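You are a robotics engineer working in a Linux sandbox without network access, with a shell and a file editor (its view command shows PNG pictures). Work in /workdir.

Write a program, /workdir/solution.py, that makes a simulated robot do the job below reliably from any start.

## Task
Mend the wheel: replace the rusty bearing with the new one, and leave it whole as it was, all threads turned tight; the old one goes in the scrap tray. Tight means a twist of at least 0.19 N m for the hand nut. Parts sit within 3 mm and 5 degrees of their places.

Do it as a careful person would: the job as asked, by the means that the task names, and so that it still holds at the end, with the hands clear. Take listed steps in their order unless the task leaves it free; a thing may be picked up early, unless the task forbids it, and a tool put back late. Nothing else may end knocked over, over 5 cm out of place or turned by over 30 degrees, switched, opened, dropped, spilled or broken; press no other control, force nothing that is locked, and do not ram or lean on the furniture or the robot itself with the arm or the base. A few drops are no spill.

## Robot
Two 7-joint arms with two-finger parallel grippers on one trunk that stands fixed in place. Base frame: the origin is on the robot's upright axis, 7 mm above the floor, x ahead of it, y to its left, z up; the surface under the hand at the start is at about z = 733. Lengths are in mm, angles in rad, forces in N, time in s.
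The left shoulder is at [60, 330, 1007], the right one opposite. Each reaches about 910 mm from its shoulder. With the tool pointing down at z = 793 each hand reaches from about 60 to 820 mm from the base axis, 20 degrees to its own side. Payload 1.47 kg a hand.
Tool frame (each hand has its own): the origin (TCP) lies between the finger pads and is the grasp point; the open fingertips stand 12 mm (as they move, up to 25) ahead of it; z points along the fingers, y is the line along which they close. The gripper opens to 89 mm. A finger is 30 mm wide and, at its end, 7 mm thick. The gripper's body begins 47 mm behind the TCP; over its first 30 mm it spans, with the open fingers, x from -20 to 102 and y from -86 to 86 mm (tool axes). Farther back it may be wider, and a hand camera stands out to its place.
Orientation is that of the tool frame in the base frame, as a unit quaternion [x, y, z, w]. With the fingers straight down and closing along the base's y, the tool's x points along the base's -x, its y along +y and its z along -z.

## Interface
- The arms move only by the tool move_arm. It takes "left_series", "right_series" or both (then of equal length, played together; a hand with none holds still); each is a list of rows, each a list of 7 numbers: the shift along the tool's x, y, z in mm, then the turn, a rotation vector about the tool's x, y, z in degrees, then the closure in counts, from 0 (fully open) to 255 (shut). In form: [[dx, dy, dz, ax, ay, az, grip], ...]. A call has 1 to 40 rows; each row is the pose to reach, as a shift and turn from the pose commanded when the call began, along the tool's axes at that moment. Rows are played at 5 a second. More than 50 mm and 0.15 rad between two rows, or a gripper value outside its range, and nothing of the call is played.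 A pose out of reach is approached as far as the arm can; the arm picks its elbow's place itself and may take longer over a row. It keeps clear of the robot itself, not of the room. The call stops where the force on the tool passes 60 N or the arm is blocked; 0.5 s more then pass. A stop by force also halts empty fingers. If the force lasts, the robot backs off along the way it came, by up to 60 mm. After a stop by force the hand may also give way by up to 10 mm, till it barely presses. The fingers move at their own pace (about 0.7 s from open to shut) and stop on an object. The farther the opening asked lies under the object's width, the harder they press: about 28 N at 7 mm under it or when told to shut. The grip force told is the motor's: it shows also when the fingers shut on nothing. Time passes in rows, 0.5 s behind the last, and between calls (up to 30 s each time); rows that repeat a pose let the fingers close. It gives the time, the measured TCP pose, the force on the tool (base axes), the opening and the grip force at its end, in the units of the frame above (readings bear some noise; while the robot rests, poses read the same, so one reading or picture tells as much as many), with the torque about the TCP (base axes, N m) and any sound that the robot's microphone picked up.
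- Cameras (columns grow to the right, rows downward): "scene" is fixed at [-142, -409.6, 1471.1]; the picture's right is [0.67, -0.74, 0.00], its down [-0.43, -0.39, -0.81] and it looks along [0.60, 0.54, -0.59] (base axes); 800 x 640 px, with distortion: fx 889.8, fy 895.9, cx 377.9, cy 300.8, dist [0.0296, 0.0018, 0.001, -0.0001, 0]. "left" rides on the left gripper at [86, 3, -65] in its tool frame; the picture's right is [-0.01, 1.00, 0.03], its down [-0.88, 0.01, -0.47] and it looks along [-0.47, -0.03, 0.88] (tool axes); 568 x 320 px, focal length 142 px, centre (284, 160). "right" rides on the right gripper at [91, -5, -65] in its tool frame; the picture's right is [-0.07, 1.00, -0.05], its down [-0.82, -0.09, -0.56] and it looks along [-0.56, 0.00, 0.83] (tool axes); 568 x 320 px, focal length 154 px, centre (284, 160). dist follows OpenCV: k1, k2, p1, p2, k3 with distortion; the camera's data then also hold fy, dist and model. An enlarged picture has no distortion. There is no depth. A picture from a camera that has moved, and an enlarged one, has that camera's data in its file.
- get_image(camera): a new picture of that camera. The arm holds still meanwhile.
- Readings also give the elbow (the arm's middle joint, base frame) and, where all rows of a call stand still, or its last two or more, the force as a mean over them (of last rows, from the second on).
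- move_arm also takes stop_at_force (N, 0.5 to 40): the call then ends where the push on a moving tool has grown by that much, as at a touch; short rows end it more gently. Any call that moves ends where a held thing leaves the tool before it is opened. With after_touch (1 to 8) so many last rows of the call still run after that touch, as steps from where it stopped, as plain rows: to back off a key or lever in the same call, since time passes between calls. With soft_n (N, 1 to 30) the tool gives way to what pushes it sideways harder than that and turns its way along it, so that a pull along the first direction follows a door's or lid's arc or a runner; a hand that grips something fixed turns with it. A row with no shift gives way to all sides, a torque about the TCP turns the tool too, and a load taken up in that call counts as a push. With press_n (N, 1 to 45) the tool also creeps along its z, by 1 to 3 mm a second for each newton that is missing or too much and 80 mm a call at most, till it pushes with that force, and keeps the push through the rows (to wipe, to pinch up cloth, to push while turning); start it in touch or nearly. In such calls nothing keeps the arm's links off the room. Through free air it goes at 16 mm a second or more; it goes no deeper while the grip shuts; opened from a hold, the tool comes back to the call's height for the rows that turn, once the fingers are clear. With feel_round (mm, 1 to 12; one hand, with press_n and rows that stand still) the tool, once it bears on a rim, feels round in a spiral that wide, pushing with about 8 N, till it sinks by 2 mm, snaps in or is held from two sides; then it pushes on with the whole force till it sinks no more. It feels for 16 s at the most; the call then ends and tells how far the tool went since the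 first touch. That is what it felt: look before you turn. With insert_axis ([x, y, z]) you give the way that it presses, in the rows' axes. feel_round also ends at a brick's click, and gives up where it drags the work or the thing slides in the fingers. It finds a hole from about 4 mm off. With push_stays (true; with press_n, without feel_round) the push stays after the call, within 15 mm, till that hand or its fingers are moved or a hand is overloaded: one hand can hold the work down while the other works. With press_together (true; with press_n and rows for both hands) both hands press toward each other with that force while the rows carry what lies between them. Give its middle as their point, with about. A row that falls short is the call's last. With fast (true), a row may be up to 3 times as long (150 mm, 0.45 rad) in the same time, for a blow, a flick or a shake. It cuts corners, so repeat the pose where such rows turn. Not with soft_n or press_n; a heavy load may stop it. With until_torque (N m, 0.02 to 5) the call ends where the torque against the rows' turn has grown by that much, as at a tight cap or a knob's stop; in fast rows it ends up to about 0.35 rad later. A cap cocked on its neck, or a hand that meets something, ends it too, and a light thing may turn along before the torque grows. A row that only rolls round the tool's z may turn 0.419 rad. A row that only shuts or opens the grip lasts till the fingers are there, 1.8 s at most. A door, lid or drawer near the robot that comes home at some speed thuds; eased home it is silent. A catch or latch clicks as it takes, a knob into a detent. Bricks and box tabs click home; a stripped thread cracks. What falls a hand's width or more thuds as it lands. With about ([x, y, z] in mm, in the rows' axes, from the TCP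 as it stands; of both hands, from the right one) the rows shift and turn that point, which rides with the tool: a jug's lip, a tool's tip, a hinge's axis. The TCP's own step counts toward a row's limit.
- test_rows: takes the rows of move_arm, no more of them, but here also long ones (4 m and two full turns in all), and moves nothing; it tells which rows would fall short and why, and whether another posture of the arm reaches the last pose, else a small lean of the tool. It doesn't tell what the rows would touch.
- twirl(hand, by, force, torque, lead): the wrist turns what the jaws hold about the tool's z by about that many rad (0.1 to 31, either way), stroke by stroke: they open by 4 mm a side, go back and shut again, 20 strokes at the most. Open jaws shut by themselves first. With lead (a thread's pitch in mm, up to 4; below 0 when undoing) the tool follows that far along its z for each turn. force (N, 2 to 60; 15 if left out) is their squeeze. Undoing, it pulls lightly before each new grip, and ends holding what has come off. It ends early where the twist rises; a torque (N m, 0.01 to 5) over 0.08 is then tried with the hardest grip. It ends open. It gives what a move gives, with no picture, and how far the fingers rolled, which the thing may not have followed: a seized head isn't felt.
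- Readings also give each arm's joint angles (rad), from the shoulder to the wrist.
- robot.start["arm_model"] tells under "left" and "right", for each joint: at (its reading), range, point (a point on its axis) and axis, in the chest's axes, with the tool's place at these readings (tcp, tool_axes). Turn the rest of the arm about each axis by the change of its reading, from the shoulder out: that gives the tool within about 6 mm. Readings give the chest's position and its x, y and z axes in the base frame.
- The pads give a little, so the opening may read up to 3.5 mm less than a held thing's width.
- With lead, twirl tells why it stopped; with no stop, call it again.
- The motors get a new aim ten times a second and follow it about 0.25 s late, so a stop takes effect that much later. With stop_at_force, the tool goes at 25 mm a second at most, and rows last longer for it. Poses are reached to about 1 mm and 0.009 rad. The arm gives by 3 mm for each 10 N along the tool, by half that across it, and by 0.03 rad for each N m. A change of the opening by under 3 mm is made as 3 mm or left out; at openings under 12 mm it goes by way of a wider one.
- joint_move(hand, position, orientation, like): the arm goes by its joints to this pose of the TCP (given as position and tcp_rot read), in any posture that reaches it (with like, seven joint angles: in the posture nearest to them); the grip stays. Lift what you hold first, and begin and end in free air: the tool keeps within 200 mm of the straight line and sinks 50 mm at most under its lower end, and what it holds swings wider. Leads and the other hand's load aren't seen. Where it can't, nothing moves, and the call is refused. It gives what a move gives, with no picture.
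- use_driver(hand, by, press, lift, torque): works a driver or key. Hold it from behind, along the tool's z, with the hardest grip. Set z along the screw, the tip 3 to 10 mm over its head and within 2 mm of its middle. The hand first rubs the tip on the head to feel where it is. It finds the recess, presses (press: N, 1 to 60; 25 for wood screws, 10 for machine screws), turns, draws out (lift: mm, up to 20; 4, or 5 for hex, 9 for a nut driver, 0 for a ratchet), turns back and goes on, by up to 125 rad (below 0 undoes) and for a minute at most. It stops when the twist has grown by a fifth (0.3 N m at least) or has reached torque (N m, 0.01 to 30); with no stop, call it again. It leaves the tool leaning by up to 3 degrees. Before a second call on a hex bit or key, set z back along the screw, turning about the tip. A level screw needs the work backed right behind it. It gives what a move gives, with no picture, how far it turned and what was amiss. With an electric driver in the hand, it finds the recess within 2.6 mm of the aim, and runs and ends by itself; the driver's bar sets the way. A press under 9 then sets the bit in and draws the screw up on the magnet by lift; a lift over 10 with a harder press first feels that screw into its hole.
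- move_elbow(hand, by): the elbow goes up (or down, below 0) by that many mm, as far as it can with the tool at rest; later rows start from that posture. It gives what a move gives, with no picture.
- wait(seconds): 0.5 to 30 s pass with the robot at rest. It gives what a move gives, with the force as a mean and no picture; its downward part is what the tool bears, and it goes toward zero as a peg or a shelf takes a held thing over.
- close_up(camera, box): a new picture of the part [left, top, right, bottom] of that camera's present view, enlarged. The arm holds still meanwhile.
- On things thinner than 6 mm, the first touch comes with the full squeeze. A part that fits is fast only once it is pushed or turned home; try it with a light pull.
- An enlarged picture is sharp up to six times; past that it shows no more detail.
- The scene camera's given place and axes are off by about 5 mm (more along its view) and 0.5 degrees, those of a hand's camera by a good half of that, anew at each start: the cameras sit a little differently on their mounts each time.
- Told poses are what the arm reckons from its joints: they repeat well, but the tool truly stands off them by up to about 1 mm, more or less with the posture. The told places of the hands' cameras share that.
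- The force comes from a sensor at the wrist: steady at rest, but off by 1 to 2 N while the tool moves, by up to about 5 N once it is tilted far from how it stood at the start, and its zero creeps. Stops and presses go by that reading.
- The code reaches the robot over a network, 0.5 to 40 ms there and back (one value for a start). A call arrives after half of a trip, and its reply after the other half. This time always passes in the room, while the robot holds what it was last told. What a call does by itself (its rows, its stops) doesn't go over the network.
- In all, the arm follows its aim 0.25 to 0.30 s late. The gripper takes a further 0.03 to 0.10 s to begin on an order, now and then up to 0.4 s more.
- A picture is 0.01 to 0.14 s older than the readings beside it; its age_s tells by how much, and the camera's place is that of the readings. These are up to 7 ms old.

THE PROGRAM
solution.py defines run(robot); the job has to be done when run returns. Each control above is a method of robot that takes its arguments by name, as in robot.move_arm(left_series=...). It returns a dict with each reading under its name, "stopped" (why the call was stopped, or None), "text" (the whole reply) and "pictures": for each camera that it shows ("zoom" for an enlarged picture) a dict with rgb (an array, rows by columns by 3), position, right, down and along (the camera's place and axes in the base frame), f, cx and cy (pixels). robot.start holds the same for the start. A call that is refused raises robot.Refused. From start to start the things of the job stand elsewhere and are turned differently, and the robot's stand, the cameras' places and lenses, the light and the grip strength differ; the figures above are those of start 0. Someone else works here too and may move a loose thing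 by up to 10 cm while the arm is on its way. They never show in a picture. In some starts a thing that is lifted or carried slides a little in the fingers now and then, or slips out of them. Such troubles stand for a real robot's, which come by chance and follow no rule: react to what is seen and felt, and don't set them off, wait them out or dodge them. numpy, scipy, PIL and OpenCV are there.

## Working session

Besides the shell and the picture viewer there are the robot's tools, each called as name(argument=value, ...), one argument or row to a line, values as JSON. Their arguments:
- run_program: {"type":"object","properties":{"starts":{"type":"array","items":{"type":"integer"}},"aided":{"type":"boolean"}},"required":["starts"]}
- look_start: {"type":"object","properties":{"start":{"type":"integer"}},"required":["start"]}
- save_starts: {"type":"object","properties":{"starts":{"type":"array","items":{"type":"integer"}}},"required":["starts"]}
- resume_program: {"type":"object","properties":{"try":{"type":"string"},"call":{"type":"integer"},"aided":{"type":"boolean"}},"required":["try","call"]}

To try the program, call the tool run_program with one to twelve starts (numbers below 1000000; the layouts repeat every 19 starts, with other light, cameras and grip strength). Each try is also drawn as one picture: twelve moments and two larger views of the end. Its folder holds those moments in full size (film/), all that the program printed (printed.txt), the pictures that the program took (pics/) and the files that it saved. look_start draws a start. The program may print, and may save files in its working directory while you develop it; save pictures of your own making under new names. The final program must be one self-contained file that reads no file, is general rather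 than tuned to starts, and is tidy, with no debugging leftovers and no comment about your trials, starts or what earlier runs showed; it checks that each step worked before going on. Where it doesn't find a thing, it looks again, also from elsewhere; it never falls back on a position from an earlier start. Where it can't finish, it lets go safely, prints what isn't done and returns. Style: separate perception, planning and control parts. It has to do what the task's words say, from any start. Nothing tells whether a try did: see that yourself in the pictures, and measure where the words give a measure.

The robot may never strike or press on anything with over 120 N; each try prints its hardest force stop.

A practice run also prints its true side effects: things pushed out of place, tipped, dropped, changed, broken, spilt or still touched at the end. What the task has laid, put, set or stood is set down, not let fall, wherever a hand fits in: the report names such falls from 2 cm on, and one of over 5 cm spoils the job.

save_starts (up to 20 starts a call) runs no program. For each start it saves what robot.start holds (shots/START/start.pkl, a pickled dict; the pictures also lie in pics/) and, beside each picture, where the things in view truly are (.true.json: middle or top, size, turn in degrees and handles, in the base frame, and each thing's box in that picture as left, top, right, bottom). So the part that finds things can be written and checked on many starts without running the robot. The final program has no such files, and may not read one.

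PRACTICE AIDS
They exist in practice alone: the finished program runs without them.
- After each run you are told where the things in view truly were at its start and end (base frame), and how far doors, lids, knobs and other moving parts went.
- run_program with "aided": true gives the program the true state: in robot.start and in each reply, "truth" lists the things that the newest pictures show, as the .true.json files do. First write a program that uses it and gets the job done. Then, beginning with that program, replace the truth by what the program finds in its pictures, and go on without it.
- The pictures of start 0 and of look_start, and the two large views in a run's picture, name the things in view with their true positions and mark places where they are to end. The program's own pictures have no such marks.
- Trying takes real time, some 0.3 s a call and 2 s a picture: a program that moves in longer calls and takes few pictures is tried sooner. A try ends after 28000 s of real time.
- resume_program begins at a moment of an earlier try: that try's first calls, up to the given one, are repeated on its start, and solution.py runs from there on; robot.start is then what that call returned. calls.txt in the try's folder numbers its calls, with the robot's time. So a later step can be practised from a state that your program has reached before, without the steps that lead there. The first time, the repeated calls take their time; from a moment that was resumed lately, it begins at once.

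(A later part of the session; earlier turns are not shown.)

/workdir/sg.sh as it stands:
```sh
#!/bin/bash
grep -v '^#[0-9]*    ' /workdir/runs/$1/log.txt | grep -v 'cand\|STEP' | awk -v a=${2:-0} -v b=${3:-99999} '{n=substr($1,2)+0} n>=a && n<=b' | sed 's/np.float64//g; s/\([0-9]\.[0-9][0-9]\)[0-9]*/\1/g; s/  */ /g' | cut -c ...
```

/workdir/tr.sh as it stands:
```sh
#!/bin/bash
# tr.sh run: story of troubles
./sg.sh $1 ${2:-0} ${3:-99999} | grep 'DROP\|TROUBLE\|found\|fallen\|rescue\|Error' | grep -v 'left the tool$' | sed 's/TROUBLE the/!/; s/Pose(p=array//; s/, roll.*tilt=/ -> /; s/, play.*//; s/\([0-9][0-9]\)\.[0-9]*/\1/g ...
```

```bash
cd /workdir; ls src dev; wc -l src/*; ./tr.sh 025_start44 | cut -c1-200 | tail -50
```

```text
dev:
base.py
calib.py
drop.py
e1.py
e2.py
e3.py
e4.py
e5.py
e6.py
e7.py
e8.py
ed.py
fb.py
fing.py
flips.py
lib.py
mont.py
names.py
prof.py
q.py
shim.py
st.py
t1.py
t2.py
t3.py
t4.py
x.npy

src:
00_head.py
10_shapes.py
11_view.py
12_bench.py
20_planning.py
21_site.py
30_control.py
31_hand.py
40_job.py
    78 src/00_head.py
   189 src/10_shapes.py
   300 src/11_view.py
   173 src/12_bench.py
    80 src/20_planning.py
   367 src/21_site.py
   157 src/30_control.py
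   159 src/31_hand.py
   633 src/40_job.py
  2136 total
#75 found new bearing [512 57 752 ] [0. 0. 1.] 0.87
#87 DROP cap
#89 ! left arm: the held thing left the tool 
#102 found cap [618 -57 752 ] [0. 0. 1.] 0.68
#347 DROP washer
#349 ! left arm: the held thing left the tool 
#360 found washer [539 -66 744] [0. 0. 1.] 0.95
#388 DROP nut
#390 ! left arm: the held thing left the tool 
#399 found nut [581 -1. 748] [0. 0. 1.] 0.64
#488 fallen cap [617 -52 755 ] [1.4 0.3 3.5 ] [0.1 0.9 0.13] 0.5 3
#488 rescue ([617, -52, 768]), heading=-99, tilt=0 -> 0, width=(25)
#507 fallen cap [569 43 754] [-0.0 0.4 -1.46] [0.7 0.6 0.13] 0.7 3
#507 rescue ([559, 35, 769 ]), heading=-140, tilt=0 -> 0, width=(25)
#526 fallen cap [569 41 754] [ 0.6 -1.5 -1.45] [0.6 0.7 0.15] 0.6 3
#526 rescue ([561, 32 , 769 ]), heading=-131, tilt=0 -> 0, width=(25)
#545 fallen cap [569 42 754] [ 0.0 -0.3 -1.48] [0.6 0.7 0.15] 0.6 3
#545 rescue ([561, 33, 769]), heading=-130, tilt=0 -> 0, width=(25)
#564 fallen cap [556 49 748] [-12 6.7 -7.37] [-0.1 -0.3 0.91] 0.0 3
#564 ! cap is not where it seemed to be 
#666 found cap [707 -72 757] [0.3 0.2 0.92] 0.43
#676 fallen cap [716 -73 764] [ 8.4 -0.1 6.88] [ 0.0 -0.0 1. ] 0.6 3
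#676 rescue ([725, -80, 791]), heading=-35, tilt=0 -> (5.20), width=(25), pla
#680 ! fingers shut to 0 mm, not 25 
#692 fallen cap [715 -72 766] [-0.5 0.5 2.11] [ 0.4 -0.3 0.81] 0.6 3
#692 rescue ([709, -67, 791]), heading=143, tilt=0 -> (-22), width=(25), pla
#696 ! fingers shut to 0 mm, not 25 
#709 fallen cap [715 -71 767] [0.4 0.8 0.43] [ 0.6 -0.0 0.8 ] 0.6 3
#709 rescue ([727, -72, 792]), heading=-3.73, tilt=0 -> (36), width=(25), pla
#713 ! fingers shut to 0 mm, not 25 
```

```bash
cd /workdir; ./tr.sh 025_start41 | cut -c1-200 | tail -60
```

```text
#745 fallen cap [542 -67 746] [ 0.0 0.1 -0.11] [-0.0 0.9 0.12] 0.6 3
#745 rescue ([542, -79, 759]), heading=-89, tilt=0 -> 0, width=(25)
#764 fallen cap [543 -68 746] [ 0.7 -0.0 -0.07] [-0.0 0.9 0.13] 0.6 3
#764 rescue ([543, -80, 759 ]), heading=-89, tilt=0 -> 0, width=(25)
#783 fallen cap [541 -68 746] [-1.1 -0.4 -0.6 ] [0.0 0.9 0.14] 0.6 3
#783 rescue ([541, -80, 759 ]), heading=-90, tilt=0 -> 0, width=(25)
#802 fallen cap [543 -68 745] [ 0.5 -0.3 -0.8 ] [-0.0 0.9 0.15] 0.6 3
#802 rescue ([543, -80, 760]), heading=-88, tilt=0 -> 0, width=(25)
#821 fallen cap [543 -67 746 ] [ 0.3 0.4 -0.65] [-0.0 0.9 0.17] 0.6 3
#821 rescue ([543, -79, 759]), heading=-88, tilt=0 -> 0, width=(25)
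#840 fallen cap [542 -68 746] [ 0.2 -0.2 -0.88] [-0.0 0.9 0.16] 0.7 3
#840 rescue ([543, -80, 759]), heading=-89, tilt=0 -> 0, width=(25)
#859 fallen cap [542 -68 746] [ 0.2 0. -0.76] [-0.0 0.9 0.17] 0.6 3
#859 rescue ([543, -80, 759]), heading=-89, tilt=0 -> 0, width=(25)
#878 fallen cap [542 -68 745 ] [ 0.1 0.0 -1.34] [-0. 0.9 0.15] 0.6 3
#878 rescue ([542, -80, 760]), heading=-89, tilt=0 -> 0, width=(25)
#897 fallen cap [543 -68 746] [ 0.7 0.1 -0.23] [-0. 0.9 0.17] 0.6 3
#897 rescue ([543, -80, 759]), heading=-89, tilt=0 -> 0, width=(25)
#916 fallen cap [543 -67 746] [ 0.4 0.2 -0.28] [-0.0 0.9 0.17] 0.6 3
#916 rescue ([543, -79, 759]), heading=-89, tilt=0 -> 0, width=(25)
#935 fallen cap [542 -67 746] [ 0.1 0.2 -1.06] [0. 0.9 0.16] 0.6 3
#935 rescue ([542, -79, 760]), heading=-90, tilt=0 -> 0, width=(25)
#954 fallen cap [543 -68 746] [ 0.8 0.0 -0.76] [-0.0 0.9 0.16] 0.6 3
#954 rescue ([543, -80, 759]), heading=-89, tilt=0 -> 0, width=(25)
#973 fallen cap [543 -68 746] [ 0.3 -0.4 -0.48] [-0. 0.9 0.16] 0.6 3
#973 rescue ([543, -80, 759]), heading=-89, tilt=0 -> 0, width=(25)
#992 fallen cap [542 -67 746] [ 0.1 0.8 -0.9 ] [-0.0 0.9 0.17] 0.6 3
#992 rescue ([542, -79, 760]), heading=-89, tilt=0 -> 0, width=(25)
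#1011 fallen cap [542 -68 745] [ 0.2 -0.3 -1.26] [-0.0 0.9 0.18] 0.6 3
#1011 rescue ([543, -80, 760 ]), heading=-89, tilt=0 -> 0, width=(25)
#1030 fallen cap [542 -68 746] [ 0.0 -0.6 -1.13] [-0.0 0.9 0.18] 0.6 3
#1030 rescue ([542, -80, 760]), heading=-89, tilt=0 -> 0, width=(25)
#1049 fallen cap [542 -68 746] [-0.0 -0.0 -0.89] [-0. 0.9 0.18] 0.6 3
#1049 rescue ([542, -80, 759]), heading=-89, tilt=0 -> 0, width=(25)
#1068 fallen cap [543 -67 746] [ 0.7 0.2 -0.72] [-0.0 0.9 0.18] 0.6 3
#1068 rescue ([543, -79, 759 ]), heading=-88, tilt=0 -> 0, width=(25)
#1087 fallen cap [543 -68 746] [ 1.0 -0.4 -0.54] [-0.0 0.9 0.18] 0.6 3
#1087 rescue ([543, -80, 759]), heading=-89, tilt=0 -> 0, width=(25)
#1106 fallen cap [542 -67 745] [ 0. 0.1 -1.32] [0.0 0.9 0.16] 0.6 3
#1106 rescue ([542, -79, 760]), heading=-90, tilt=0 -> 0, width=(25)
#1125 fallen cap [543 -68 746] [ 0.6 -0.1 -0.97] [-0.0 0.9 0.18] 0.6 3
#1125 rescue ([543, -80, 760]), heading=-88, tilt=0 -> 0, width=(25)
#1144 fallen cap [542 -68 746] [-0.2 -0.6 -0.92] [-0.0 0.9 0.18] 0.6 3
#1144 rescue ([542, -80 , 759 ]), heading=-89, tilt=0 -> 0, width=(25)
#1163 fallen cap [542 -67 745] [ 0.1 0.7 -1.63] [0.0 0.9 0.16] 0.6 3
#1163 rescue ([542 , -79, 760]), heading=-90, tilt=0 -> 0, width=(25)
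#1182 fallen cap [542 -68 745 ] [-0.4 -0.3 -1.47] [-0.0 0.9 0.15] 0.6 3
#1182 rescue ([542, -80, 760]), heading=-88, tilt=0 -> 0, width=(25)
#1201 fallen cap [542 -68 745] [-0. -0.6 -1.38] [-0.0 0.9 0.15] 0.6 3
#1201 rescue ([542, -80, 760]), heading=-89, tilt=0 -> 0, width=(25)
#1220 fallen cap [542 -67 746] [-0.0 0.4 -0.92] [-0.0 0.9 0.16] 0.6 3
#1220 rescue ([542, -79 , 760]), heading=-89, tilt=0 -> 0, width=(25)
#1239 fallen cap [543 -68 745] [ 0.8 -0.0 -1.38] [-0.0 0.9 0.16] 0.6 3
#1239 rescue ([543, -80, 760]), heading=-89, tilt=0 -> 0, width=(25)
#1258 fallen cap [542 -68 745] [ 0.2 -0.3 -1.18] [-0.0 0.9 0.16] 0.6 3
#1258 rescue ([543, -80, 760]), heading=-88, tilt=0 -> 0, width=(25)
#1277 fallen cap [542 -68 745] [ 0.0 -0.4 -1.29] [-0.0 0.9 0.16] 0.6 3
#1277 rescue ([542, -80, 760]), heading=-89, tilt=0 -> 0, width=(25)
#1296 fallen cap [543 -68 746] [ 0.3 -0.5 -0.89] [-0.0 0.9 0.17] 0.6 3
#1296 rescue ([543, -80, 759]), heading=-88, tilt=0 -> 0, width=(25)
```

```bash
cd /workdir; cat src/00_head.py src/40_job.py
```

```text
"""Mend the cart wheel: take the axle's stack apart, swap the rusty bearing, build it up again.

Lengths are in mm and angles in degrees. The file has four parts: perception (pictures to
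poses), planning (grips, free places and paths), control (arm motion) and the job itself.
"""
import contextlib
import itertools
from dataclasses import dataclass, field, replace
from functools import cache, cached_property

import cv2
import numpy as np
from scipy import ndimage
from scipy.optimize import least_squares
from scipy.spatial.transform import Rotation

UP = np.array([0.0, 0.0, 1.0])
FLAT = np.eye(3)[:2]
FULL_OPENING = 88.8


class Trouble(Exception):
    """A step did not work."""


def unit(v):
    return v / (np.linalg.norm(v, axis=-1, keepdims=True) + 1e-12)


def wrap(angle, period=360.0):
    return (angle + period / 2) % period - period / 2


def turn(vector):
    """Rotation matrix of a rotation vector."""
    return Rotation.from_rotvec(np.asarray(vector, float), degrees=True).as_matrix()


def bearing_of(v):
    return float(np.degrees(np.arctan2(v[1], v[0])))


def flat_distance(a, b):
    return np.hypot(a[..., 0] - b[..., 0], a[..., 1] - b[..., 1])


def tip_reach(opening):
    """How far the fingertips stand ahead of the TCP at this opening."""
    return float(np.interp(opening, [0, 19, 30, 40, 50.7, 60.7, 74.7, 88.8],
                           [24.5, 25, 24.8, 24, 22.6, 20.6, 17.1, 12]))


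@dataclass(frozen=True)
class Frame:
    """A rigid pose: origin p, and axes as the columns of R."""
    p: np.ndarray
    R: np.ndarray

    def __matmul__(self, other):
        return Frame(self.p + self.R @ other.p, self.R @ other.R)

    def inverse(self):
        return Frame(-self.R.T @ self.p, self.R.T)

    def outer(self, points):
        return np.asarray(points, float) @ self.R.T + self.p

    def inner(self, points):
        return (np.asarray(points, float) - self.p) @ self.R

    def shifted(self, by):
        return Frame(self.p + by, self.R)


def upright(x, y, z):
    return Frame(np.array([x, y, z], float), np.eye(3))


# ======================================================================================
# The job
# ======================================================================================

class Crew:
    """Both hands at the bench: getting about, and finding out where things are."""
    LOOKOUTS = ((-130, 200, 300), (-20, 215, 270), (-220, 150, 240))

    def __init__(self, robot):
        self.link = Link(robot)
        self.hands = [Hand(self.link, name) for name in ("left", "right")]
        self.site = self.worker = None
        self.surveys = 0
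        self.missing = []
        self.tray_checked = False

    def other(self, hand):
        return self.hands[hand is self.hands[0]]

    @staticmethod
    def spare(hand, spot):
        return hand.reach.spare(Pose(spot + 130 * UP, 0)) - 8

    def hand_for(self, spot, preferred):
        return preferred if self.spare(preferred, spot) > 0 else max(self.hands, key=lambda hand: self.spare(hand, spot))

    def rest_pose(self, hand):
        spot = np.array([300.0, hand.side * 480, self.site.bench.z + 310])
        return Pose(spot, hand.reach.outward(spot))

    def unwind(self, hand):
        """Bring an arm back into its first posture, from well above the bench."""
        with contextlib.suppress(Trouble):
            self.rest(hand)
        with contextlib.suppress(Trouble):
            if hand.pose.p[2] > self.site.bench.z + 150:
                hand.unwind()

    def rest(self, hand):
        pose = self.rest_pose(hand)
        if np.linalg.norm(hand.pose.p - pose.p) > 10:
            hand.travel(*self.site.route(hand.pose, pose, hand.shell))

    def go(self, hand, goal):
        """Bring a hand to a pose, with the other one out of the way."""
        self.rest(self.other(hand))
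        if hand.twisted and not hand.part:
            self.unwind(hand)
        hand.travel(*self.site.route(hand.pose, goal, hand.shell), step=30 if hand.part else 45)
        hand.check_hold()

    def look_out(self, foot, offset):
        """Put both hands where their cameras overlook the bench, and return what they see."""
        for hand in sorted(self.hands, key=lambda hand: hand.side * hand.pose.p[1]):
            spot = foot + np.multiply(offset, [1, hand.side, 1])
            pose = Pose(spot, hand.reach.outward(spot), 40)
            hand.set_opening(FULL_OPENING)
            if self.site:
                while Obstacles(self.site).gap(pose.frame.outer(hand.shell)) < 25:
                    pose = pose.shifted(-10 * self.site.bench.sides[-1][0])
                hand.travel(*self.site.route(hand.pose, pose, hand.shell))
            else:
                hand.travel(pose)
        return [hand.camera.look() for hand in self.hands]

    def survey(self):
        """Find the wheel, the bench and the tray."""
        cameras = [hand.camera for hand in self.hands]
        views = [camera.look() for camera in (*cameras, Camera(self.link, "scene"))]
        foot = spot_wheel(views)
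        self.surveys += 1
        views = self.look_out(foot, self.LOOKOUTS[0 if self.surveys % 2 else 2]) + views
        for camera, *own in zip(cameras, views, views[2:]):
            camera.mount = mount_from_fingers(camera.finger_views())
            for view in own:
                view.frame = view.told @ camera.mount
        close = [camera.close_up(foot + 90 * UP, 100, view) for camera, view in zip(cameras, views)]
        guesses = [Sighting(WHOLE_STACK, upright(*foot), scale) for scale in (0.9, 0.95, 1.0)]
        stack = scan(close, guesses, lattice(np.eye(3), 30, 3), 1.6)[0]
        stack = refine(close, stack, np.eye(3), resize=True, reaches=(4, 2.5, 1.5, 1.2))
        dbg("far", stack.frame.p, stack.scale, stack.score)
        if stack.score < 0.4:
            raise Trouble("the wheel is not to be seen")
        site = Site(Bench(views, stack.frame.p), stack)
        self.map_bench(site, views)
        self.site, self.worker = site, max(self.hands, key=lambda hand: self.spare(hand, foot))

    def map_bench(self, site, views):
        cells = site.bench.cells[::2, ::2]
        covered = site.bench.covered(views, site.girth)[::2, ::2]
        likely = (ndimage.uniform_filter(covered * 1.0, 22) > 0.2) & (flat_distance(cells, site.stack.frame.p) > 90)
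        if not likely.any():
            raise Trouble("the tray is not to be seen")
        tray = spot_tray(views, cells[likely] + TRAY_HEIGHT * UP)
        if not site.tray or scan(views, [site.tray], lattice(FLAT, 6, 2), 2.2)[0].score < 0.6 * tray.score:
            site.tray = tray
        for part in list(site.loose):
            if covered[flat_distance(cells, part.foot) < part.radius].mean() < 0.15:
                self.note_missing(part)
        site.keep_clutter(cells[covered])
        dbg("map", site.tray.frame.p, site.tray.scale, site.tray.score, [(round(bearing_of(n)), d) for n, d in site.bench.sides])

    def gauge(self):
        """Feel the bench's height, fit the stack and the working camera to each other, then the other camera."""
        site, hand = self.site, self.worker
        hold = Hold.by_tips("feel", 30, 0)
        pose = site.best_pose(hand.reach, hold, site.free_spot(40, [(hand.reach, hold)]))
        hand.set_opening(30)
        self.go(hand, pose.shifted(58 * UP))
        rise = hand.touch_down(pose, doubt=8)
        dbg("bench", site.bench.z, rise)
        if rise > 8:
            site.clutter = np.vstack([site.clutter, pose.at_height(site.bench.z).p])
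            raise Trouble("something lies where the bench seemed bare")
        views = []
        for swing in (-110, 110, 0):
            self.hover_over_axle(swing)
            views.append(hand.camera.close_up(site.on_axle(100), 70))
        stack = refine(views, site.stack, np.eye(3), resize=True, reaches=(3, 1.8))
        stack = replace(stack, frame=upright(*stack.frame.p[:2], site.bench.z + rise))
        hand.camera.mount, site.stack = mount_from_stack(hand.camera.finger_views(), views, stack, hand.camera.mount)
        dbg("stack", site.stack.frame.p, site.stack.scale, site.stack.score)
        site.bench.foot[2] += rise
        site.tray = replace(site.tray, frame=site.tray.frame.shifted(rise * UP))
        for name, part in site.mounted.items():
            part.seen = site.seated(SEATS[name])
        self.look_out(site.bench.foot, self.LOOKOUTS[0])
        camera = self.other(hand).camera
        views = [camera.close_up(site.on_axle(90), 100)]
        camera.mount = mount_from_stack(camera.finger_views(), views, site.stack, camera.mount)[0]
        dbg("helper", scored(views, site.stack).score, camera.mount.p, Rotation.from_matrix(camera.mount.R).as_rotvec(degrees=True))

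    def hover_over_axle(self, swing=0.0):
        spot = self.site.on_axle(0) + 185 * UP
        self.worker.set_opening(FULL_OPENING)
        self.go(self.worker, Pose(spot, self.worker.reach.outward(spot) + swing))

    def note_missing(self, part):
        if part in self.site.loose:
            self.site.loose.remove(part)
        self.missing.append(part)

    def passes_for(self, part, found, view):
        """Whether a find has the part's colour and is not some other part."""
        others = [*self.site.loose, *self.site.mounted.values()]
        warm = found.shape in (CAP, SPACER) or part.name == "rusty bearing"
        return ((found.warmth(view) > RUSTY) == warm and found.middle[2] > self.site.bench.z - 2 and not any(
            other is not part and other.seen.shape is found.shape and np.linalg.norm(other.seen.middle - found.middle) < 12
            for other in others))

    def finds(self, part, wides):
        """The best fit of a part at each place where it may lie, and how many times as good as a chance fit that is."""
        site, shape, surfaces = self.site, part.seen.shape, self.site.surfaces(part)
        places = sorted(site.hiding_places(), key=lambda place: flat_distance(place, part.seen.middle) - place[2] / 10)
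        on_bench = [part.seen.middle] + [place for place in places if place[2] < site.bench.z + 13.5]
        for standing, place in [(True, place) for place in on_bench] + [(False, place) for place in places]:
            views = [hand.camera.close_up(place, shape.radius + 32, wide)
                     for hand, wide in zip(self.hands, wides) if wide.sees(place)]
            for view in views if standing else views[1:]:
                if standing:
                    found = find_standing([view], shape, site.scale, np.array([*place[:2], site.bench.z]), 30)
                else:
                    found = find_fallen([each.expect(surfaces) for each in views], shape, site.scale, place, 24, 4)
                dbg("  cand", standing, place, found.middle, found.axis, round(found.score, 2), round(found.warmth(view), 2))
                if self.passes_for(part, found, view):
                    refuted = sum(np.linalg.norm(found.middle - spot) < 15 for spot in part.not_at)
                    yield found, found.score / (0.28 if standing else 0.17) * 0.6 ** refuted

    def search(self, part):
        """Look for a part from one lookout after the other, until it is found."""
        site, best, best_merit = self.site, None, 1.1
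        for offset in self.LOOKOUTS:
            wides = self.look_out(site.bench.foot, offset)
            self.map_bench(site, wides)
            for found, merit in self.finds(part, wides):
                if merit > best_merit:
                    best, best_merit = found, merit
                if merit > 2.1:
                    break
            if best_merit > 1.7:
                break
        if not best:
            raise Trouble(f"the {part.name} is not to be seen")
        dbg("found", part.name, best.middle, best.axis, best.score)
        part.seen, part.missed = best, []
        self.missing.remove(part)
        site.loose.append(part)
        site.keep_clutter(site.clutter)

    def look_at_seat(self, name):
        """See the topmost part on the axle from above. Returns its fit and the view."""
        site, part = self.site, self.site.mounted[name]
        self.hover_over_axle()
        seated = site.seated(SEATS[name])
        view = self.worker.camera.close_up(seated.middle + 4 * UP, seated.shape.radius + 16)
        found = find_on_axle(view, site.stack, name, tuple(site.mounted)[:-1])
        dbg("seat", name, found.frame.p - site.stack.frame.p, round(found.score, 2), "warmth", round(found.warmth(view), 2))
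        if found.score < 0.45:
            self.note_missing(site.mounted.pop(name))
            raise Trouble(f"the {part.name} is not on the axle")
        part.seen = replace(seated, frame=seated.frame.shifted(found.frame.p - site.stack.frame.p))
        part.seen = part.seen.turned(bearing_of(found.frame.R[:, 0]) * UP)
        return found, view

    def look_at_standing(self, hand, part, hold):
        """Hover over a loose part and see just where it stands. Returns whether it stands the expected way up."""
        site, flipped = self.site, part.flipped
        spot = np.array([*part.foot[:2], site.tray_floor[2] if site.lies_in_tray(part) else site.bench.z])
        pose = site.best_pose(hand.reach, hold, spot, part=part)
        hand.set_opening(hold.width + 30)
        self.go(hand, pose.at_height(spot[2] + max(part.height + 50, 82)))
        view = hand.camera.close_up(spot + part.height / 2 * UP, part.radius + 20)
        found = find_standing([view], part.seen.shape, site.scale, spot, 16)
        dbg("standing", part.name, found.middle, found.middle - part.seen.middle, found.axis[2], round(found.score, 2), "warmth", round(found.warmth(view), 2))
        if found.score < 0.3:
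            part.not_at.append(part.seen.middle)
            self.note_missing(part)
            raise Trouble(f"the {part.name} is not where it was")
        part.seen, part.awkward = found, found.score < (0.8 if found.shape is CAP else 0.52)
        return part.flipped == flipped and not part.awkward

    def look_at_fallen(self, hand, part):
        """See from several sides just how a part lies."""
        site, middle, views = self.site, part.seen.middle, []
        hand.set_opening(FULL_OPENING)
        for pose in site.viewpoints(hand.reach, part):
            self.go(hand, pose)
            views.append(hand.camera.close_up(middle, part.seen.shape.radius + 22).expect(site.surfaces(part)))
        found = find_fallen(views, part.seen.shape, site.scale, middle, 15, 9)
        dbg("fallen", part.name, found.middle, found.middle - middle, found.axis, round(found.score, 2), len(views))
        if found.score < 0.24:
            part.not_at.append(middle)
            self.note_missing(part)
            raise Trouble(f"the {part.name} is not where it seemed to be")
        part.seen = found

    def look_at_tray(self):
        """Make sure of the tray's place from above."""
        site, hand = self.site, self.hand_for(self.site.tray_floor, self.worker)
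        heading = hand.reach.outward(site.tray.frame.p)
< truncated lines 319-403 >
...       lean = np.cross(part.seen.axis * np.sign(part.seen.axis[2]), UP)
        if np.linalg.norm(lean) < 0.6:
            part.seen = part.seen.turned(unit(lean) * np.degrees(np.arcsin(np.linalg.norm(lean))))
        part.seen = replace(part.seen, frame=part.seen.frame.shifted(spot - part.foot))
        self.site.loose.append(part)
        self.site.keep_clutter(self.site.clutter)

    def park(self, hand):
        """Set the held part down where the hand that needs it next can take it."""
        site, part, reserved = self.site, hand.part, []
        if "wheel" in site.mounted and self.rusty is None:
            user = self.worker.reach, site.hold_for("wheel", on_bench=True)
            reserved = [(*site.free_spot(site.girth, [user]), site.girth)]
        use = next((name for name, wanted in self.wanted.items() if wanted is part), "bearing's body")
        taker = self.hand_for(site.tray_floor, hand) if part is self.rusty else self.worker
        users = [(hand.reach, hand.hold), (taker.reach, site.hold_for(use, on_bench=True))]
        self.set_down(hand, site.free_spot(part.seen.shape.radius * site.scale, users, reserved))

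    def scrap(self, hand):
        site, hold = self.site, hand.hold
        spot = site.tray_spot(hand.reach, hold) if self.tray_checked else None
        if spot is None:
            return self.park(hand)
        self.tray_checked = False
        self.set_down(hand, spot)
        self.look_at_standing(hand, self.rusty, hold)

    def turn_over(self, giver):
        """Pass a part from hand to hand, which leaves it the other way up."""
        site, taker, part = self.site, self.other(giver), giver.part
        place, across = np.array([400.0, 0, site.bench.z + 260]), np.array([0.0, giver.side, 0])
        while site.bench.depth_inside(place) < 100 and place[0] < min(site.stack.frame.p[0] - 120, 540):
            place[0] += 10
        self.go(giver, Pose(place + 60 * across, -90 * giver.side))
        giver.travel(Pose(place + 25 * across, -90 * giver.side, 90, 45))
        if part.seen.shape is CAP:
            hold = Hold.by_tips("cap", giver.hold.width, 9.5 * site.scale)
        else:
            hold = site.hold_for("bearing's body" if part.flipped else "upper bearing", on_bench=False)
        facing = Pose(place, -90 * taker.side, 90, 45)
        middle = facing.frame.R @ (hold.foot - [0, 0, part.height / 2])
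        pose = replace(facing, p=replace(part.seen, frame=giver.tool @ giver.carried).middle - middle)
        taker.set_opening(FULL_OPENING)
        taker.travel(pose.shifted(-120 * across), pose.shifted(-30 * across))
        giver.check_hold()
        dbg("offered", offered(giver, taker))
        taker.set_opening(hold.width + hold.play)
        if taker.move(pose, stop_at_force=8):
            raise Trouble("the hands met")
        taker.close_on(hold.width)
        giver.let_go()
        taker.note_hold(part, hold)
        self.part_hands()

    def part_hands(self):
        """Draw back the hands that face each other, and let their fingers point down again."""
        for hand in sorted(self.hands, key=lambda hand: hand.part is not None):
            if hand.pose.tilt > 65 or hand.pose.roll:
                back = hand.pose.shifted([0, (10 if hand.part else 100) * hand.side, 0])
                hand.travel(back, step=20)
                hand.travel(Pose(back.p, hand.reach.outward(back.p)) if hand.part else self.rest_pose(hand))
            if hand.part:
                hand.part.seen = replace(hand.part.seen, frame=hand.tool @ hand.carried)

    # ---- at the axle ----

    def take_from_seat(self, name, swing=0.0):
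        """Grip the topmost part on the axle, with the wrist swung about that far round; the nut by its flats."""
        site, hand, part = self.site, self.worker, self.site.mounted[name]
        hold = site.hold_for(name, on_bench=False)
        heading = hand.reach.easy_heading(part.foot, hold.tilt) + swing
        if name == "nut":
            heading = hand.middle_heading + swing
            heading += wrap(bearing_of(part.seen.frame.R[:, 0]) + 22.5 - heading, 45)
        pose = hold.pose(part.foot, heading)
        hand.set_opening(hold.width + hold.play)
        hand.travel(pose.at_height(hand.pose.p[2]), pose.at_height(part.foot[2] + part.height + 34), step=20)
        hand.take(part, hold, pose)

    def lift_off(self, name):
        site, hand = self.site, self.worker
        way = site.on_axle(AXLE.height)[2] + 8 - hand.tool.outer(hand.hold.foot)[2]
        hand.lift(way, step=3 if name == "cap" else 8)
        del site.mounted[name]

    def take_off(self, name):
        hand, part = self.worker, self.site.mounted[name]
        found, view = self.look_at_seat(name)
        if name == "lower bearing" or name == "upper bearing" and found.warmth(view) > RUSTY:
            self.rusty, self.wanted[name], part.name = part, self.new, "rusty bearing"
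        self.take_from_seat(name, -hand.STROKE / 2 * (name == "nut"))
        if name == "nut":
            hand.unscrew()
        self.lift_off(name)

    def has_slid(self, hand):
        """Whether the held part is no longer as it was gripped."""
        guess = replace(hand.part.seen, frame=hand.tool @ hand.carried)
        kept, slid = find_in_hand(hand.camera.close_up(guess.middle, guess.shape.radius + 12), guess)
        lean = np.degrees(np.arccos(min(slid.axis @ guess.axis, 1)))
        dbg("held", hand.part.name, round(kept.score, 2), round(slid.score, 2), (slid.middle - guess.middle) @ hand.tool.R, round(lean, 1))
        return slid.score > kept.score + 0.15 and (flat_distance(slid.middle, guess.middle) > 2.5 or lean > 5)

    def put_on(self, name):
        """Lower the held part along the axle until it bears."""
        site, hand, seat = self.site, self.worker, SEATS[name]
        over = site.on_axle(AXLE.height) + 8 * UP
        self.go(hand, hand.hold.pose(over, hand.reach.easy_heading(over, hand.hold.tilt)))
        if name == "nut":
            hand.travel(hand.hold.pose(over, hand.middle_heading + hand.STROKE / 2))
        hand.hold = replace(hand.hold, use="again")
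        if self.has_slid(hand):
            raise Trouble(f"the {hand.part.name} has slid in the fingers")
        site.mounted[name], self.driven, self.tries, self.link.snaps = hand.part, None, 0, 0
        first_touch = hand.hold.pose(site.on_axle(seat.foot + (11 if name == "nut" else 0)), hand.pose.heading)
        for attempt in range(5):
            if attempt:
                hand.feel_in()
            rise = hand.touch_down(hand.pose.at_height(first_touch.p[2]), force=5)
            dbg("put on", name, rise)
            if rise < 4:
                return self.drive_home(name)
        self.lift_off(name)
        raise Trouble(f"the {hand.part.name} does not go down to its seat")

    def drive_home(self, name):
        site, hand = self.site, self.worker
        home = hand.hold.pose(site.on_axle(SEATS[name].foot), hand.pose.heading)
        self.driven = None
        if name == "nut":
            hand.screw_on(home)
        elif name in self.PUSH_FITS:
            hand.press(30, home.p[2] - 1)
        self.driven = name if name != "cap" or self.link.snaps else None
        hand.let_go()
        hand.lift(site.bench.z + 185 - hand.pose.p[2], step=15)

    def centre_washer(self):
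        """Shut the fingers on the washer from two sides, about the axle."""
        site, hand = self.site, self.worker
        for swing in (90, 0):
            site.mounted["washer"].seen = site.seated(SEATS["washer"])
            self.take_from_seat("washer", swing)
            hand.let_go()
            hand.lift(12)

    def press_from_above(self, name):
        """Press a push fit home with the fingertips."""
        hand, part = self.worker, self.site.mounted[name]
        width = self.PUSH_FITS[name] * self.site.scale
        pose = Hold.by_tips("press", width, part.height).pose(part.foot, hand.pose.heading)
        hand.set_opening(width)
        hand.travel(pose.at_height(max(hand.pose.p[2], pose.p[2] + 8)), pose.shifted(8 * UP), step=20, dwell=3)
        hand.touch_down(pose, force=5)
        proud = part.foot[2] - self.site.on_axle(SEATS[name].foot)[2]
        hand.press(48, hand.tool.p[2] - (5 if name == "cap" else proud - 0.3))
        self.driven = name if name != "cap" or self.link.snaps else None
        hand.lift(10)

    def make_fast(self, name):
        """Check the topmost part, and see to it if it does not sit as it should."""
        site = self.site
        off = self.look_at_seat(name)[0].frame.p - site.stack.frame.p
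        self.tries += 1
        if name == "nut":
            if self.driven != name:
                self.take_from_seat(name, Hand.STROKE / 2)
                return self.drive_home(name)
            if off[2] > 3:
                self.fast, self.tries = self.fast - 1, 0
                self.take_off(name)
                return self.park(self.worker)
        elif name == "washer":
            if np.linalg.norm(off) > 1.2 and self.tries < 3:
                return self.centre_washer()
        elif off[2] > 5:
            self.take_from_seat(name)
            return self.lift_off(name)
        elif name in self.PUSH_FITS and (off[2] > 1.3 or self.driven != name) and self.tries < 3:
            return self.press_from_above(name)
        self.fast, self.tries = len(site.mounted), 0

    # ---- the order of work ----

    def fetch(self, part, name):
        """Take up a part from the bench with a grip that suits what comes next; name is its seat, if any."""
        by_top = "cap's rim" if part.seen.shape is CAP else "upper bearing" if part.flipped else "bearing's body"
        if name is None:
            self.pick_up(self.hand_for(part.foot, self.hand_for(self.site.tray_floor, self.worker)), part, by_top)
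        elif part.flipped != SEATS[name].flipped:
            self.pick_up(self.hand_for(part.foot, self.other(self.worker)), part, by_top)
        else:
            self.pick_up(self.hand_for(part.foot, self.worker), part, name)

    def deliver(self, hand, name):
        """Bring the held part to where it belongs now; name is the seat that is to be filled next."""
        part, use = hand.part, hand.hold.use
        if use == "rescue":
            self.park(hand)
        elif part is self.rusty:
            self.scrap(hand)
        elif not self.scrapped or part is not self.wanted.get(name):
            self.park(hand)
        elif part.flipped != SEATS[name].flipped:
            self.turn_over(hand)
        elif hand is self.worker and use == name:
            self.put_on(name)
        else:
            self.park(hand)

    def step(self):
        """Do the next thing that is to be done. Returns whether there was one."""
        site = self.site
        if site is None:
            self.survey()
            self.new = Part("new bearing", self.site.seated(SEATS["lower bearing"]))
            self.missing.append(self.new)
            return True
        top, empty = ([None] + list(SEATS) + [None])[len(site.mounted):][:2]
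        holder = next((hand for hand in self.hands if hand.part), None)
        strays = [part for part in site.loose if not (site.stands_free(part) or part is self.rusty and self.scrapped)]
        if holder:
            self.deliver(holder, empty)
        elif not self.wanted:
            self.gauge()
            self.wanted = dict(site.mounted)
        elif self.missing:
            self.search(self.missing[0])
        elif strays:
            self.rescue(strays[0])
        elif not self.tray_checked:
            self.look_at_tray()
        elif self.rusty is None or self.rusty in site.mounted.values():
            self.fast, self.driven, self.tries = len(site.mounted) - 1, None, 0
            self.take_off(top)
        elif not self.scrapped:
            self.fetch(self.rusty, None)
        elif self.fast < len(site.mounted):
            self.make_fast(top)
        elif empty:
            self.fetch(self.wanted[empty], empty)
        else:
            return False
        return True

    def recover(self):
        """After a setback: note what has been lost, and get the hands into free air."""
        site = self.site
        self.link.call("wait", seconds=1.5)
        for hand in self.hands:
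            part, beside_axle = hand.part, flat_distance(hand.pose.p, site.stack.frame.p) > 15
            if part in site.mounted.values():
                if hand.has_hold:
                    hand.move(hand.pose.shifted(-AXLE.height * UP), stop_at_force=4)
                hand.let_go()
            elif part and not hand.has_hold:
                hand.let_go()
                self.note_missing(part)
            elif not part and hand.closure == hand.SHUT:
                hand.grip(hand.opening + 10)
            if hand.pose.p[2] < site.bench.z + 185:
                with contextlib.suppress(Trouble):
                    hand.move(hand.pose.backed(30) if beside_axle else hand.pose.shifted(30 * UP), stop_at_force=15)
        self.part_hands()
        for hand in self.hands:
            if hand.hampered:
                self.unwind(hand)

    def withdraw(self):
        """Put down whatever is still held, and take the hands away from the work."""
        for hand in self.hands:
            with contextlib.suppress(Trouble):
                if hand.part:
                    self.park(hand)
            with contextlib.suppress(Trouble):
                if hand.part:
                    hand.move(hand.pose.at_height(self.site.bench.z), stop_at_force=4)
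                    hand.let_go()
                self.rest(hand)

    def left_undone(self):
        if self.site is None:
            return ["nothing has been done, as the wheel and the tray were not found"]
        return (["the rusty bearing is not in the scrap tray"] * (not self.scrapped)
                + ["the new bearing is not in the wheel"] * (self.new not in self.site.mounted.values())
                + [f"the {name} is not fast in its place" for name in list(SEATS)[self.fast:] if self.wanted]
                + ["the cap has not snapped home"] * (self.fast == len(SEATS) and self.driven != "cap"))

    def work(self):
        setbacks, upset = 0, False
        for _ in range(self.STEPS):
            try:
                if upset and self.site:
                    self.recover()
                upset = False
                if setbacks >= self.SETBACKS or not self.step():
                    break
            except Exception as trouble:  # whatever has gone wrong, the hands must end up safe
                dbg("TROUBLE", trouble, "" if isinstance(trouble, Trouble) else __import__("traceback").format_exc())
                print(f"Setback: {trouble}")
                setbacks, upset = setbacks + 1, True
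        if self.site:
            self.withdraw()
        undone = self.left_undone()
        print("Not done: " + "; ".join(undone) + "." if undone else "The wheel is mended.")


def run(robot):
    Job(robot).work()
```

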